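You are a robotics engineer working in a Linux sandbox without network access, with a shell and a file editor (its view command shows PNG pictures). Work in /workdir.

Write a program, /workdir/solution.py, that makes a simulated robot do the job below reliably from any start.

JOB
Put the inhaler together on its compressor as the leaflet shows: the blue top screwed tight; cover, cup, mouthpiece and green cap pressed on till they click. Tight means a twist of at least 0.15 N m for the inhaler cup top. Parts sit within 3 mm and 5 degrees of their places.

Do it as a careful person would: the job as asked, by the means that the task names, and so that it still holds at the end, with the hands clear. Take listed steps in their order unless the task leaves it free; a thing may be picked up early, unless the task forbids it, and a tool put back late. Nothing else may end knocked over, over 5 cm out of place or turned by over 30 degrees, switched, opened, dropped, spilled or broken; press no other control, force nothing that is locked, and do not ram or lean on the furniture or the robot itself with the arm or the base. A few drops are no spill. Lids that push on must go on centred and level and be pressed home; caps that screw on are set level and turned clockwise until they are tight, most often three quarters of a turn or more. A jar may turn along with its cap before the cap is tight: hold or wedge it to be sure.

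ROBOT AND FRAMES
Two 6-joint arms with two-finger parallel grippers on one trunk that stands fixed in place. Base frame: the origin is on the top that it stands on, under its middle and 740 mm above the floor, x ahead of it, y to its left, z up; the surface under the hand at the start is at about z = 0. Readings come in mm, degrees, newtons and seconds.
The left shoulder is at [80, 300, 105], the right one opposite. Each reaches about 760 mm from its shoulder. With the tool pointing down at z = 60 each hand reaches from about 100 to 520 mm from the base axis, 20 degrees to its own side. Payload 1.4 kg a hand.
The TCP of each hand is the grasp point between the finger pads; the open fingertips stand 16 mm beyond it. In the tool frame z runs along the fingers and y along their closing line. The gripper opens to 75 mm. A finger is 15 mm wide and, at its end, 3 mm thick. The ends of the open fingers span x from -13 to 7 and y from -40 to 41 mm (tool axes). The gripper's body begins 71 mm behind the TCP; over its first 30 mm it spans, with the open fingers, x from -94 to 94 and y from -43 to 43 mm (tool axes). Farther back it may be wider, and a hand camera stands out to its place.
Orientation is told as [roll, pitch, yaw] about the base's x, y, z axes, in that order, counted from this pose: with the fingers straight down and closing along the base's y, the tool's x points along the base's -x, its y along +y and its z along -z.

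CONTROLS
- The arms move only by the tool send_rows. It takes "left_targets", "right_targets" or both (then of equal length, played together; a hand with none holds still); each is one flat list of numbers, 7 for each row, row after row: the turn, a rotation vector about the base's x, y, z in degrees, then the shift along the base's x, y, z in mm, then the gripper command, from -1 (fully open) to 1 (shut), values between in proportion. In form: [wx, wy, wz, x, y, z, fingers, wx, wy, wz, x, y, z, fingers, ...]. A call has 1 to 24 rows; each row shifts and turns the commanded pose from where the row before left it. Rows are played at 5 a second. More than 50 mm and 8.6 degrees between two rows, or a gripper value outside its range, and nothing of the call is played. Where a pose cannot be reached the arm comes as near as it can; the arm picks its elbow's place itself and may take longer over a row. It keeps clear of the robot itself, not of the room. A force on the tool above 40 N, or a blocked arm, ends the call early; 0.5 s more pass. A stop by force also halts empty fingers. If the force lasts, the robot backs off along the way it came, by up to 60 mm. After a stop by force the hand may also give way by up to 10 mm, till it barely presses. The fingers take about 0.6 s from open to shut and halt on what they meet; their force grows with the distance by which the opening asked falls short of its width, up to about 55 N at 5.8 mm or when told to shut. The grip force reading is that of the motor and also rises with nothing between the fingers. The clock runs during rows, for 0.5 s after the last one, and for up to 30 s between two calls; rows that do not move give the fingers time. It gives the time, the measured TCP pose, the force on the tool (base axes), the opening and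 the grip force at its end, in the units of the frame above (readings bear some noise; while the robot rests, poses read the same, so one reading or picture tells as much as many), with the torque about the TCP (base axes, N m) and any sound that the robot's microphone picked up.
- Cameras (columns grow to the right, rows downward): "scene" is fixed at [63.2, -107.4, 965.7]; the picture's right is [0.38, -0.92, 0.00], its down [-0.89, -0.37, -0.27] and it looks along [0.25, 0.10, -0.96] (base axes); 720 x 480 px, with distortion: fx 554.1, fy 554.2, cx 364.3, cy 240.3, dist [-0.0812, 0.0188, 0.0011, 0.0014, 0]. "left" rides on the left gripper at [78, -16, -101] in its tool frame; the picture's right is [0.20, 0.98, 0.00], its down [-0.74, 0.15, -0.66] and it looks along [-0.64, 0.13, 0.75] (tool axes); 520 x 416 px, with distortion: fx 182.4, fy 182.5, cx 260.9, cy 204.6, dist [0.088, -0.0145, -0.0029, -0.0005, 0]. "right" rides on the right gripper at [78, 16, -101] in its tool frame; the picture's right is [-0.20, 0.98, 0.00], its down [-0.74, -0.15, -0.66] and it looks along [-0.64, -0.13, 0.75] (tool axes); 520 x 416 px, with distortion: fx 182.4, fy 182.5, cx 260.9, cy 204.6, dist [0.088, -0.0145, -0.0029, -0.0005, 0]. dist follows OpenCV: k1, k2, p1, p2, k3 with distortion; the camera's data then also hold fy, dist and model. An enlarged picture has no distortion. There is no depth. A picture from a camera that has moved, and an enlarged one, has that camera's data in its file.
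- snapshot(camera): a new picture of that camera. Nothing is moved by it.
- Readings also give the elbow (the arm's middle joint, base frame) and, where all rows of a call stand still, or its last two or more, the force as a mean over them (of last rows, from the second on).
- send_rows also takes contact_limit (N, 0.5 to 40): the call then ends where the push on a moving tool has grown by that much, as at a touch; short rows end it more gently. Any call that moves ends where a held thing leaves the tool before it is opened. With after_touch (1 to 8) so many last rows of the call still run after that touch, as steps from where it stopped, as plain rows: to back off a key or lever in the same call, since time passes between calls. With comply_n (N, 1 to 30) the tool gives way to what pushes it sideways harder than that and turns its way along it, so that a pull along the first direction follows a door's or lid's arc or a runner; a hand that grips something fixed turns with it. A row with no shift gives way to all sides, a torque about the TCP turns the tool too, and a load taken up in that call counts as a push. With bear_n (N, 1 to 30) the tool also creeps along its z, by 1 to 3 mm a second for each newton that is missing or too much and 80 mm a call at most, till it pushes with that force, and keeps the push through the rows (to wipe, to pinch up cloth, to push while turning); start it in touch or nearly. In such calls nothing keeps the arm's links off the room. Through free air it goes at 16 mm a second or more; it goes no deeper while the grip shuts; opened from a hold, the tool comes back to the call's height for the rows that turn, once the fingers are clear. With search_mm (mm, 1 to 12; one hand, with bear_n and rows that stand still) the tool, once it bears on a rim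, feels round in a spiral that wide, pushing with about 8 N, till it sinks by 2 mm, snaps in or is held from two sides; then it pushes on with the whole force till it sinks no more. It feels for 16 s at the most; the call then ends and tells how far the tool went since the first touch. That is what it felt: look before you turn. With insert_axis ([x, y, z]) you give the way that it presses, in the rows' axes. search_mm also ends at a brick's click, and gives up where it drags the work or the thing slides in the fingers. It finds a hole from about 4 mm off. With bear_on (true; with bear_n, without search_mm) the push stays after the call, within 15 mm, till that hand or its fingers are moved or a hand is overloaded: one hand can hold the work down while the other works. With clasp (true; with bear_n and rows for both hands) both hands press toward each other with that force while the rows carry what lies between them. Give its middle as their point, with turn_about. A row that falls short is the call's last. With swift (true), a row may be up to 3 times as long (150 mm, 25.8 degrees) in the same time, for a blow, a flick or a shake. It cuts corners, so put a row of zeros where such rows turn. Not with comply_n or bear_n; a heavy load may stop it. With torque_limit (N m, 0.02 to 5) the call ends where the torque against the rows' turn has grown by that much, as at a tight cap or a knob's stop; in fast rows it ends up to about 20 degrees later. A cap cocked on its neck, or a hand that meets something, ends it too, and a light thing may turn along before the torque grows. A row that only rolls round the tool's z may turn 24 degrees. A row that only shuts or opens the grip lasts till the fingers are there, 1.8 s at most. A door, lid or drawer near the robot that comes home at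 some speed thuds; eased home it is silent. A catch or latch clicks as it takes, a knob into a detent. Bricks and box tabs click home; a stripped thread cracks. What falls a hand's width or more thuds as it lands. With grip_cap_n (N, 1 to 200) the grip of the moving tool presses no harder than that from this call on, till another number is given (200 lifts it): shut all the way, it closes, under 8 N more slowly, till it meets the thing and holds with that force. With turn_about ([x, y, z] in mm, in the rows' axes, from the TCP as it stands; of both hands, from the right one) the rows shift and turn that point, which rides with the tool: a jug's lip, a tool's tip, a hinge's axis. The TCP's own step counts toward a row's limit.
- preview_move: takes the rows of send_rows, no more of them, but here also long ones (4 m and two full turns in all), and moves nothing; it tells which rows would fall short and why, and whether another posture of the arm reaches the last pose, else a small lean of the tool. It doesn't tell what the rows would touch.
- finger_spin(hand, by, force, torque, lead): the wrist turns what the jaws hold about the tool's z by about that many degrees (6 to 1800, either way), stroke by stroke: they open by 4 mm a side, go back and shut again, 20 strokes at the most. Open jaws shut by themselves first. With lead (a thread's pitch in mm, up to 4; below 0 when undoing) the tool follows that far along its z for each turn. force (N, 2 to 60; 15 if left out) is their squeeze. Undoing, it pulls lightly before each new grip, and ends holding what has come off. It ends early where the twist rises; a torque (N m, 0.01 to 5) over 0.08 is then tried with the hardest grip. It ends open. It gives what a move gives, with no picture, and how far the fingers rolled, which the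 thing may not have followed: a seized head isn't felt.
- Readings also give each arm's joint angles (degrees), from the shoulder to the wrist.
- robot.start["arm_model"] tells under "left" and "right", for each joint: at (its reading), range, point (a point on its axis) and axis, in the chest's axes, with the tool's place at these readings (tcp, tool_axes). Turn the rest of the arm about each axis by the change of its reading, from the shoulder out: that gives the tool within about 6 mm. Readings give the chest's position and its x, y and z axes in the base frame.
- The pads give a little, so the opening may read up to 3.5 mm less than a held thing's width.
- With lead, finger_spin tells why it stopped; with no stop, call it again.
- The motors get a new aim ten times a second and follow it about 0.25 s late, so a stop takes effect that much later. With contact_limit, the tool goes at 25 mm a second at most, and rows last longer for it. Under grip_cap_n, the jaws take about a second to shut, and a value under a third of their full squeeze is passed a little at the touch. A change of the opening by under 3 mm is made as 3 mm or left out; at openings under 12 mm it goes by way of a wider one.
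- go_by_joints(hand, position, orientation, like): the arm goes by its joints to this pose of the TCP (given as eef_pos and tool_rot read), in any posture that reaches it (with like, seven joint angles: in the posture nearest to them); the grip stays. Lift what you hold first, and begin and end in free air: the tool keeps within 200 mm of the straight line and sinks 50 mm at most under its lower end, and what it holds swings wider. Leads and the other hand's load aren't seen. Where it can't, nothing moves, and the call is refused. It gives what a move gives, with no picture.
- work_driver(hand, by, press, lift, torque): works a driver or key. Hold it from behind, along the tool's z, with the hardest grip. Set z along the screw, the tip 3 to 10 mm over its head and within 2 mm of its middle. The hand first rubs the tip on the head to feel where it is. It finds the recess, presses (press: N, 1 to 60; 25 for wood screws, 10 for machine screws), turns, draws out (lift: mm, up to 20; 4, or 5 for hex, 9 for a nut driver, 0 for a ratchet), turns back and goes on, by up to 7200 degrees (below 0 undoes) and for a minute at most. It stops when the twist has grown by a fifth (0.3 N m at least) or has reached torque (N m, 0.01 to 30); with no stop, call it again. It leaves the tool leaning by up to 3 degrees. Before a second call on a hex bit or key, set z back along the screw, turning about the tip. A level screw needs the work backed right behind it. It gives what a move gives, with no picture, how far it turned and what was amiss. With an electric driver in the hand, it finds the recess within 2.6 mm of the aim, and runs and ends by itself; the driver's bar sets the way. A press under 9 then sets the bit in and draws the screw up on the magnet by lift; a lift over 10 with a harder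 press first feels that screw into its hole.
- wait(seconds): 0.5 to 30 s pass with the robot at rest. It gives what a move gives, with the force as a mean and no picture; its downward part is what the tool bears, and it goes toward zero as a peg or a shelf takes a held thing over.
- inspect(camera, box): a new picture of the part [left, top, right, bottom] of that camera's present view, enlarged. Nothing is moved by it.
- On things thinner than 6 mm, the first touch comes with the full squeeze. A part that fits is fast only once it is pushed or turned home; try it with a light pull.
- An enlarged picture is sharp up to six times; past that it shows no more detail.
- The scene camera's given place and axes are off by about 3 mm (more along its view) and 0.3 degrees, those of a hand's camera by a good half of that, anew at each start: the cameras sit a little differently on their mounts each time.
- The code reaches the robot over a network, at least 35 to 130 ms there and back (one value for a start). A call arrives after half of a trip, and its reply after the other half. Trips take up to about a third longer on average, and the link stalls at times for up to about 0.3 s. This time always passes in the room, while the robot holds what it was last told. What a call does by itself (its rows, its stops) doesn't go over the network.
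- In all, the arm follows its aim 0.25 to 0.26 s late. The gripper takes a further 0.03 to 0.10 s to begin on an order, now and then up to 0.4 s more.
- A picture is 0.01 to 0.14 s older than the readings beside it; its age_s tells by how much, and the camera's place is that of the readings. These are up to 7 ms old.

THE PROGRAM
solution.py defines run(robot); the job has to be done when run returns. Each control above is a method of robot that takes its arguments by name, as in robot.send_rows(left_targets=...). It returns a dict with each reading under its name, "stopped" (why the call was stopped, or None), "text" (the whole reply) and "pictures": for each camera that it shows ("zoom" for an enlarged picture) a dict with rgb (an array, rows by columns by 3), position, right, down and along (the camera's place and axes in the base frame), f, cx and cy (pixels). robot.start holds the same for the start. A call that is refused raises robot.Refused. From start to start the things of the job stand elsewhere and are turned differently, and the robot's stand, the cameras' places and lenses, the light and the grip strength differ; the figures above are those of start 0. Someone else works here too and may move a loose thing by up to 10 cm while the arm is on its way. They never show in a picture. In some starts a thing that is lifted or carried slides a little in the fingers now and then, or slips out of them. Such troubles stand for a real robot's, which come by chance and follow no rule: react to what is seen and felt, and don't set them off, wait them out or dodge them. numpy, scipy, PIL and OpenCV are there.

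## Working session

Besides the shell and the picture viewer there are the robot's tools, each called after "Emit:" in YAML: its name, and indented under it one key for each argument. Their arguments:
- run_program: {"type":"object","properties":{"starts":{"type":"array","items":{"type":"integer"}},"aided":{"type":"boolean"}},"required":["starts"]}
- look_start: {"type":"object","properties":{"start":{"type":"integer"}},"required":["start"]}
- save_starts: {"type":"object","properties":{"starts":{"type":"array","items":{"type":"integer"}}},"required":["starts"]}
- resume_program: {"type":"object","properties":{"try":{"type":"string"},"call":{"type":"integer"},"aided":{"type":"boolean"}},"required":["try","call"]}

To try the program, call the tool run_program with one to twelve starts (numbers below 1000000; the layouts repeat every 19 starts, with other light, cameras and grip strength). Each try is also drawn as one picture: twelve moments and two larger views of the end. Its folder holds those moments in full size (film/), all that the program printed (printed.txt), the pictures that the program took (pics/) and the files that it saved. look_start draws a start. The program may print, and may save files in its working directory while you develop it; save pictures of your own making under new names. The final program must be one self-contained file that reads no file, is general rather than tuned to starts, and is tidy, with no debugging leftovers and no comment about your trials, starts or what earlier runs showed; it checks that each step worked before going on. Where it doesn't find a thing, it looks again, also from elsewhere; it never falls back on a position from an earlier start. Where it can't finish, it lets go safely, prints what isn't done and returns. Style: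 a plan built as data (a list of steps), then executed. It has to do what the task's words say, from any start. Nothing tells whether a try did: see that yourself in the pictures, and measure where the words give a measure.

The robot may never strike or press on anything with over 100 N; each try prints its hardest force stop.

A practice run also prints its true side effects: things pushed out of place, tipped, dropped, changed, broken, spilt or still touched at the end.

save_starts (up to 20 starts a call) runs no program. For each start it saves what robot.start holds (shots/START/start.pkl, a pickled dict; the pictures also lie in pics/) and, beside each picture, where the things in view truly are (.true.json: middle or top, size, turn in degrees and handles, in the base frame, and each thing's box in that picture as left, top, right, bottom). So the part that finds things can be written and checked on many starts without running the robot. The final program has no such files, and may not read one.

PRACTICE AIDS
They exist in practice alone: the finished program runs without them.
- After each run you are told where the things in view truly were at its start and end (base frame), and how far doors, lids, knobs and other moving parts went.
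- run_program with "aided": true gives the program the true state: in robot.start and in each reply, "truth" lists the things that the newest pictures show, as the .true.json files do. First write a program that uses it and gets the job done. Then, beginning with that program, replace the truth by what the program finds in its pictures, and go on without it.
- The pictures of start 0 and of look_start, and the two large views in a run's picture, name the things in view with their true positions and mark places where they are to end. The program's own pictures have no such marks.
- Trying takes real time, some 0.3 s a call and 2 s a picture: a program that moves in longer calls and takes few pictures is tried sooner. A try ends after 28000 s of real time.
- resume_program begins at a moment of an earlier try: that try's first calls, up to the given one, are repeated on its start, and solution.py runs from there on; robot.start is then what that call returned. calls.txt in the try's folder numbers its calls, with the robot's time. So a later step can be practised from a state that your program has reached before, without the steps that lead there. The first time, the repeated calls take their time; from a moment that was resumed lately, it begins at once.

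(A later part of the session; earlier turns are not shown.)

```bash
cd /workdir && cat src/find.py; cat tools/dev.py tools/draw.py tools/t12.py; cat src/e6.py src/exp_common.py
```

```text
# ---------------------------------------------------------------- finding things

CELL = 2.5
TABLE_GRID = np.stack(np.meshgrid(np.arange(40.0, 620.0, CELL), np.arange(-540.0, 540.0, CELL), indexing="ij"), -1)


def from_above(view, z, things=()):
    """The picture's colours laid out on the table's grid at a height, and where it shows that grid."""
    points = np.dstack([TABLE_GRID, np.full(TABLE_GRID.shape[:2], z)])
    coarse = points[::2, ::2]
    seen = view.sees(coarse.reshape(-1, 3), things, 3.0).reshape(coarse.shape[:2])
    return view.sample(view.project(points)), np.kron(seen, np.ones((2, 2), np.float32))


def peaks(score, count, apart):
    """Value, row and column of the highest places of a map."""
    score, found = score.astype(np.float32), []
    for _ in range(count):
        _, value, _, (column, row) = cv2.minMaxLoc(score)
        found.append((value, row, column))
        cv2.circle(score, (column, row), apart, -1e9, -1)
    return found


def best_places(layers, stencil, reach, yaws, count=1):
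    """Level poses where maps agree best with a stencil, which gives each map's weights at points of its own frame."""
    n = int(reach / CELL)
    offsets = np.stack(np.meshgrid(*[np.arange(-n, n + 1) * CELL] * 2, indexing="ij"), -1)
    found = []
    for yaw in yaws:
        weights = stencil(*np.moveaxis(offsets @ spin(2, yaw)[:2, :2], -1, 0))
        score = sum(cv2.filter2D(np.float32(layer), -1, np.float32(w), borderType=cv2.BORDER_CONSTANT)
                    for layer, w in zip(layers, weights))
        found += [(value, pose(spin(2, yaw), (*TABLE_GRID[i, j], 0))) for value, i, j in peaks(score, min(count, 2), 16)]
    best = []
    for _, T in sorted(found, key=lambda f: -f[0]):
        if len(best) < count and all(np.any(np.greater(gap(T, B), (25, 25))) for B in best):
            best.append(T)
    return best


def within(x, y, half):
    return (np.abs(x) < half[0]) & (np.abs(y) < half[1])


def share(mask):
    return mask / mask.sum()


def levelled(T):
    return pose(spin(2, bearing(T[:3, 0])), T[:3, 3] * (1, 1, 0))


def find_board(view):
    """The board's pose and the move that brings the view into agreement with its being level, or None."""
    colours, seen = from_above(view, BOARD_TOP)
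    mat = (likeness(colours, MAT * (1, 1, 1.4, 1.4)) - 0.4) * seen
    T, = best_places([mat], lambda x, y: [2.0 * within(x, y, MAT_HALF) - within(x, y, MAT_HALF + 25)], 330,
                     np.arange(-110, -69, 2.0))
    rough = 1.0 if view.eye[2] > 400 else 3.0
    result = fit([(view, SHAPES["board"], T, 1.0)], motions_of(np.eye(3) * 4 * rough, np.diag([0.3, 0.3, 0.8]) * rough),
                 T[:3, 3], searches=3)
    if result.support < 0.45 or result.count < 50:
        return None
    found = result.move @ T
    return levelled(found), levelled(found) @ inv(found)


def colour_cast(view, world):
    points = apply(world.places["board"], corners(range(-240, 241, 12), range(-112, 113, 12), [BOARD_TOP]))
    colours = view.sample(view.project(points[view.sees(points)])[None])[0]
    colours = colours[likeness(colours, MAT * (1, 1, 1.5, 1.5)) > 0.4]
    return np.float32([0, *(np.median(colours[:, 1:], 0) - MAT[:2])]) if len(colours) > 20 else np.zeros(3, np.float32)


def compressor_guesses(view):
    def stencil(x, y):
        disc = np.hypot(x - SPIGOT, y) < 21
        return [share(within(x, y, (78, 48)) & ~disc) - 0.4 * share(within(x, y, (102, 72)) & ~within(x, y, (86, 56))),
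                0.6 * share(disc) - 0.6 * share((np.hypot(x - SPIGOT, y) < 36) & ~disc)]

    colours, seen = from_above(view, DECK)
    return best_places([likeness(colours, WHITE) * seen, likeness(colours, PALE_BLUE) * seen], stencil, 126,
                       range(0, 360, 8), 6)


def fit_assembly(views, world, T, motions, pivot, searches=2):
    """Fit the compressor at T together with the parts that are on it."""
    members = [("compressor", T)] + [(name, T @ PARTS[name].seat) for name in world.fitted]
    return fit([(view, SHAPES[name], P, 1.0) for view in views for name, P in members], motions, pivot, searches=searches)


def find_leaflet(view, world):
    """The pose of the leaflet's lower edge: where the table's colour gives way to white behind the board."""
    colours, seen = from_above(view, 1.0, world.things(skip=("board", "leaflet")))
    behind = apply(inv(world.places["board"]), np.dstack([TABLE_GRID, 0 * seen]))[..., 1] - BOARD_HALF[1]
    white = (likeness(colours, WHITE * (1, 1, 1.3, 1.3)) - 0.4) * seen * (behind > 4)
    return best_places([white], lambda x, y: [np.sign(y) * within(x, y, (210, 20))], 225, np.arange(-104, -75, 1.5))[0]


def part_spots(view, world, name, count=3):
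    """Places on the table that look most like a part, by colour and size."""
    part = PARTS[name]
    colours, seen = from_above(view, 20.0, world.things(skip=("board", "peg", name)))
    alike = np.float32(likeness(colours, part.shape.colour) * seen)
    size = min(band[0] for band in part.bands) / CELL
    near, far = (cv2.GaussianBlur(alike, (0, 0), size * k) for k in (0.6, 3.0))
    return [np.array([*TABLE_GRID[i, j], 20.0]) for value, i, j in peaks(near - far, count, 16) if value > 0.12]


def silhouette(view, shape, T, scale, size):
    mask = np.zeros(size, np.uint8)
    for piece in shape.pieces:
        outline = cv2.convexHull(np.float32((view.project(apply(T, piece)) + 0.5) * scale - 0.5))
        cv2.fillConvexPoly(mask, np.rint(outline * 8).astype(np.int32), 1, shift=3)
    return mask


def fit_resting(view, world, name, T, loose=2.0):
    """Fit a part that lies on the table or the board. Across the board's edge it may lean."""
    part = PARTS[name]
    middle = apply(T, part.shape.centre)
    inside = world.inside_board(apply(T, part.points))
    astride = inside.min() < 2 and inside.max() > -2
    upright = abs(T[2, 2]) > 0.7
    turns = list(np.eye(3)[:2] * (7.0 if astride else 0.7))
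    if not (upright and part.round):
        turns += [UP * 2.5 * loose] + ([] if part.round or upright else [T[:3, 2] * 3.0])
    motions = motions_of(np.diag([loose, loose, 2.5 if astride else 1.0]), turns)
    return fit([(view, part.shape, T, 1.0)], motions, middle, world.things(skip=(name,)))


Sighting = namedtuple("Sighting", "T score")


def recognise(view, world, name, spot, guesses=(), reach=30.0):
    """Try a part near a spot in all the ways it can rest; the best of them, with a score from 0 to 1."""
    part = PARTS[name]
    scale = min(1.0, np.linalg.norm(spot - view.eye) / view.f[0] / 0.9)
    alike = cv2.resize(np.float32(likeness(view.features, part.shape.colour)), None, fx=scale, fy=scale,
                       interpolation=cv2.INTER_AREA)
    pixels = (np.indices(alike.shape)[::-1].reshape(2, -1).T + 0.5) / scale - 0.5
    on_level = view.on_level(pixels, spot[2])
    seen = view.sees(on_level, world.things(skip=(name, "board", "peg"))).reshape(alike.shape)
    alike = np.where(seen, alike, np.float32(0.3))
    allowed = (np.linalg.norm(on_level - spot, axis=1) < reach).reshape(alike.shape)

    def stencil(T):
        inner = silhouette(view, part.shape, T, scale, alike.shape)
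        band = cv2.dilate(inner, np.ones((9, 9), np.uint8)) - inner
        return np.float32(inner / max(inner.sum(), 1) - 0.7 * band / max(band.sum(), 1))

    tries = []
    for R, height, likely in part.rests:
        for yaw in range(0, 360, 360 if part.round and abs(R[2, 2]) > 0.99 else 12):
            T = pose(spin(2, yaw) @ R, UP * (height + world.level(spot)))
            T = shifted(T, (spot - apply(T, part.shape.centre)) * (1, 1, 0))
            middle = apply(T, part.shape.centre)
            weights = stencil(T)
            anchor = np.rint((view.project(middle) + 0.5) * scale - 0.5).astype(int)
            x, y, w, h = cv2.boundingRect(np.uint8(weights != 0))
            if not (x <= anchor[0] < x + w and y <= anchor[1] < y + h):
                continue
            score = cv2.filter2D(alike, -1, weights[y:y + h, x:x + w], anchor=tuple((anchor - (x, y)).tolist()))
            value, row, column = peaks(np.where(allowed, score, -1), 1, 1)[0]
            uv = view.project(middle) + ((column, row) - anchor) / scale
            lift = world.level(view.on_level(uv, middle[2])) - world.level(spot)
            tries.append((value - 0.04 * (1 - likely), shifted(T, view.on_level(uv, middle[2] + lift) - middle)))
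    starts = list(guesses)
    for _, T in sorted(tries, key=lambda t: -t[0]):
        if len(starts) < 6 and all(angle(T[:3, 2], S[:3, 2]) > 18 or not part.round and gap(T, S)[1] > 18 for S in starts):
            starts.append(T)
    best = Sighting(None, 0.0)
    for T in starts:
        result = fit_resting(view, world, name, T)
        T = result.move @ T
        points = apply(T, part.points)
        shown = view.sees(points, world.things(skip=(name, "board", "peg"))).mean()
        score = 0.7 * result.support + 0.4 * np.sum(alike * stencil(T)) - 0.03 * (T[2, 2] < -0.7)
        score *= min(1.0, 0.3 + shown)
        if score > best.score:
            best = Sighting(T, score)
    return best
import pickle, sys, os, time, json, glob
for _f in ('geo','vision','models','arm','find')+tuple(os.environ.get('MORE','').split()):
    exec(compile(open(f'/workdir/src/{_f}.py').read(),f'/workdir/src/{_f}.py','exec'))
exec(open('/workdir/tools/draw.py').read())
np.set_printoptions(precision=2,suppress=True,linewidth=200)
KEY={'compressor':'compr','filter':'felt','cover':'cover','cup':'medic','cone':'cone','top':'cup top','mouthpiece':'mouth','cap':'valve','board':'board','leaflet':'leaflet'}
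def draw(view,things,scale=2,others=(),crop=None,text=''):
    im=cv2.resize(view.rgb[...,::-1],None,fx=scale,fy=scale,interpolation=cv2.INTER_CUBIC).copy(); allp=[]
    for shape,T in things:
        e=visible_edges(view,shape,T,list(others)+[(s,P) for s,P in things if s is not shape])
        uv=(view.project(e[:,:3])+0.5)*scale-0.5; allp.append(uv)
        for p,k in zip(uv,e[:,9]):
            cv2.circle(im,tuple(np.round(p*16).astype(int)),18,[(0,0,255),(0,255,0),(255,0,255),(0,255,255)][int(k)],-1,cv2.LINE_AA,4)
    if crop:
        uv=allp[0] if allp and len(allp[0]) else np.array([[0,0],view.size*scale]); c=(uv.min(0)+uv.max(0))/2; r=int(np.ptp(uv,axis=0).max()*0.6+8)
        im=cv2.resize(cv2.getRectSubPix(im,(2*r,2*r),tuple(map(float,c))),(crop,crop),interpolation=cv2.INTER_AREA)
    if view.eye[2]<400: im=im[::-1,::-1].copy()
    for col,th in (((0,0,0),3),((255,255,255),1)): cv2.putText(im,text,(3,13),0,.42,col,th,cv2.LINE_AA)
    return im
def sheet(ims,cols,path,W=None):
    if W: ims=[cv2.resize(i,None,fx=W/i.shape[1],fy=W/i.shape[1],interpolation=cv2.INTER_AREA) for i in ims]
    H=max(i.shape[0] for i in ims); W=max(i.shape[1] for i in ims)
    M=np.zeros((-(-len(ims)//cols)*H,cols*W,3),np.uint8)
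    for k,im in enumerate(ims): M[k//cols*H:k//cols*H+im.shape[0],k%cols*W:k%cols*W+im.shape[1]]=im
    cv2.imwrite(path,M)
def truth0(s,name):
    return [o for o in json.load(open(f'/workdir/shots/{s%19}/pics/000_scene.true.json'))['things'] if KEY[name] in o['name']][0]
def crop_pic(close,wide,box):
    """emulate inspect from a mosaic"""
    mid=(box[:2]+box[2:])/2; d=wide.ray(mid)@wide.T[:3,:3]; f=wide.f[0]*wide.size[0]/(box[2]-box[0]); k=f/close['f']
    cx,cy=wide.size/2-d[:2]/d[2]*f
    M=np.array([[k,0,cx-.5-k*(close['cx']-.5)],[0,k,cy-.5-k*(close['cy']-.5)]])
    return dict(close,rgb=cv2.warpAffine(close['rgb'],M,tuple(wide.size.astype(int).tolist())),f=f,fy=f,cx=cx,cy=cy,dist=None)
exec(open('tools/dev.py').read())
def arm_balls(hand,q,width=75):
    T,P,_=chain(hand,q); b=hand_balls(hand,width); b[:,:3]=apply(T,b[:,:3])
    links=[np.r_[p,r] for a,c,r,n in ((P[0]-UP*90,P[1],55,3),(P[1],P[2],48,8),(P[2],P[3],48,8),(P[3],P[4],42,3)) for p in np.linspace(a,c,n)]
    return np.vstack([b,links])
ims=[]
for s in map(int,sys.argv[1:]):
    t0=time.time(); D=pickle.load(open(f'runs/010_start{s}/data.pkl','rb')); W=World(); v=View(D['wide'])
    v.screens=[(Balls(np.vstack([arm_balls(h,PARKED[h]) for h in SIDE])),np.eye(4))]
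    r=find_board(v)
    if r is None: print(s,'no board'); continue
    W.put('board',r[0]); v.T=r[1]@v.T; cast=colour_cast(v,W); v.features-=cast
    def zoom(P):
        z=View(crop_pic(D['close'],v,v.box(P)),cast); z.T=v.T; z.screens=v.screens; return z
    b=truth0(s,'board'); off=(r[0][:3,3]-b['centre'])*(1,1,0); print(s,'board',off[:2],round(bearing(r[0][:3,0])-b['yaw'],1),cast[1:],round(time.time()-t0,1))
    G=compressor_guesses(v); z=zoom(apply(G[0],corners((-110,110),(-80,80),(0,90))))
    R=[fit_assembly([z],W,T,motions_of(np.diag([4,4,.5]),[UP*3]),T[:3,3]) for T in G]; k=int(np.argmax([f.support*min(1,f.count/150) for f in R]))
    C=levelled(R[k].move@G[k]); c=truth0(s,'compressor'); W.put('compressor',C)
    print('  comp',k,np.array([f.support for f in R]),(C[:3,3]-c['centre']-off)[:2],round(wrap(bearing(C[:3,0])-c['yaw']),1),round(time.time()-t0,1))
    ims.append(draw(z,[(SHAPES['compressor'],C)],1,crop=195,text=f'{s} {R[k].support:.2f}'))
    L=find_leaflet(v,W); W.put('leaflet',L); c=truth0(s,'leaflet'); print('  leaflet',apply(inv(L),c['centre']+off)[:2],round(bearing(L[:3,0])-c['yaw'],1),end=' ')
    for n in ('cone','cap','top','filter','mouthpiece','cover','cup'):
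        sc=[];best=None
        for sp in part_spots(v,W,n):
            z=zoom(sp+corners((-55,55),(-55,55),(0,))); g=recognise(z,W,n,sp); sc.append(g.score)
            if best is None or g.score>best[0].score: best=(g,z)
        if best is None or best[0].T is None: print(n,'none',end='; '); ims.append(np.zeros((195,195,3),np.uint8)); continue
        g,z=best; c=truth0(s,n); d=np.linalg.norm((apply(g.T,[18.5,0,23] if n=='mouthpiece' else PARTS[n].shape.centre)-c['centre']-off))
        print(n[:5],np.array(sc),f"d{d:.0f} t{angle(g.T[:3,2],UP):.0f}/{c['tilt']}",end='; ')
        if g.score>.55: W.put(n,g.T)
        ims.append(draw(z,[(SHAPES[n],g.T)],2,crop=195,text=f'{n} {g.score:.2f}'))
    print(round(time.time()-t0,1))
sheet(ims,8,'pics/a.png')

import pickle
def run(robot):
    rig=Rig(robot); D={}
    for h,a in rig.arms.items():
        a.take_aim(); a.go([a.joints_at(shifted(a.tool,[-60,0,20])),PARKED[h]])
    p=rig.picture('scene'); wide=View(p); D['wide']=p
    v=close_view(rig,wide,np.array([(x,y,z) for x in (70,530) for y in (-460,460) for z in (0,60)]))
    D['close']=dict(p,rgb=v.rgb,f=v.f[0],fy=v.f[1],cx=v.c[0]+.5,cy=v.c[1]+.5,dist=None); D['hand']=[]
    for h,a in rig.arms.items():
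        s=SIDE[h]
        for yaw,lean,P in ((-30,25,(270,170,170)),(-75,30,(330,150,190))):
            a.go([a.joints_at(pose(tool_axes(yaw*s,lean),np.array(P)*(1,s,1)))])
            D['hand'].append(dict(h=h,pic=rig.picture(h),q=a.q,op=a.read('opening')))
        for w in (75,30):
            a.fingers(w); a.fingers(w)
            D['hand'].append(dict(h=h,pic=rig.picture(h,[260-100,205-110,260+100,205+50]),q=a.q,op=a.read('opening')))
        a.fingers(75); a.go([PARKED[h]])
    D['truth']=rig.readings.get('truth')
    pickle.dump(D,open('data.pkl','wb')); print(v.size,[a.slack.round(2) for a in rig.arms.values()])
import pickle, time
np.set_printoptions(precision=2,suppress=True,linewidth=200)
def rd(r,h):
    return pose(Rotation.from_euler('xyz',r[h+'_tool_rot'],degrees=True).as_matrix()@TOOL_DOWN,r[h+'_eef_pos'])
class X:
    def __init__(s,robot):
        s.robot=robot; s.r=robot.start
        s.cmd={h:rd(s.r,h) for h in SIDE}; s.g={h:-1.0 for h in SIDE}; s.log=[]; s.moves=[]
    def rep(s,h,tag=''):
        r=s.r; T=rd(r,h)
        print(f"{tag:14s} t={r['t']:.1f} {h} pos",T[:3,3],'err',T[:3,3]-s.cmd[h][:3,3],'rot',turn_of(T[:3,:3]@s.cmd[h][:3,:3].T),'F',r[h+'_contact_force'],'M',r[h+'_ft_torque'],'op',r[h+'_opening'],r[h+'_finger_force'],r['stopped'] or '')
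    def go(s,h,T,g=None,step=30,ang=6,tail=0,tag='',**kw):
        if g is not None: s.g[h]=g
        A=s.cmd[h]; d,a=gap(A,T); n=max(1,int(math.ceil(max(d/step,a/ang))))
        row=list(turn_of(T[:3,:3]@A[:3,:3].T)/n)+list((T[:3,3]-A[:3,3])/n)+[s.g[h]]
        rows=[row]*n+[[0]*6+[s.g[h]]]*tail
        for i in range(0,len(rows),24):
            s.r=s.robot.send_rows(**{h+'_targets':[float(v) for r in rows[i:i+24] for v in r]},**kw)
        s.cmd[h]=T
        s.moves.append(dict(h=h,cmd=T,tag=tag,r={k:v for k,v in s.r.items() if k not in('pictures','text')}))
        if tag: s.rep(h,tag)
        return s.r
    def by(s,h,d,**kw): return s.go(h,shifted(s.cmd[h],np.array(d,float)),**kw)
    def pic(s,cam,box=None,tag=''):
        r=s.robot.snapshot(camera=cam) if box is None else s.robot.inspect(camera=cam,box=[float(b) for b in box])
        p=list(r['pictures'].values())[0]
        s.log.append(dict(tag=tag,cam=cam,pic=p,r={k:v for k,v in {**s.r,**r}.items() if k!='pictures'}))
        return p
    def save(s): pickle.dump(s.log,open('log.pkl','wb')); pickle.dump(s.moves,open('moves.pkl','wb'))

def box(uv,z,W=520,H=416):
    w,h=W/z/2,H/z/2
    u=min(max(uv[0],w),W-w); v=min(max(uv[1],h),H-h)
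    return [u-w,v-h,u+w,v+h]
```

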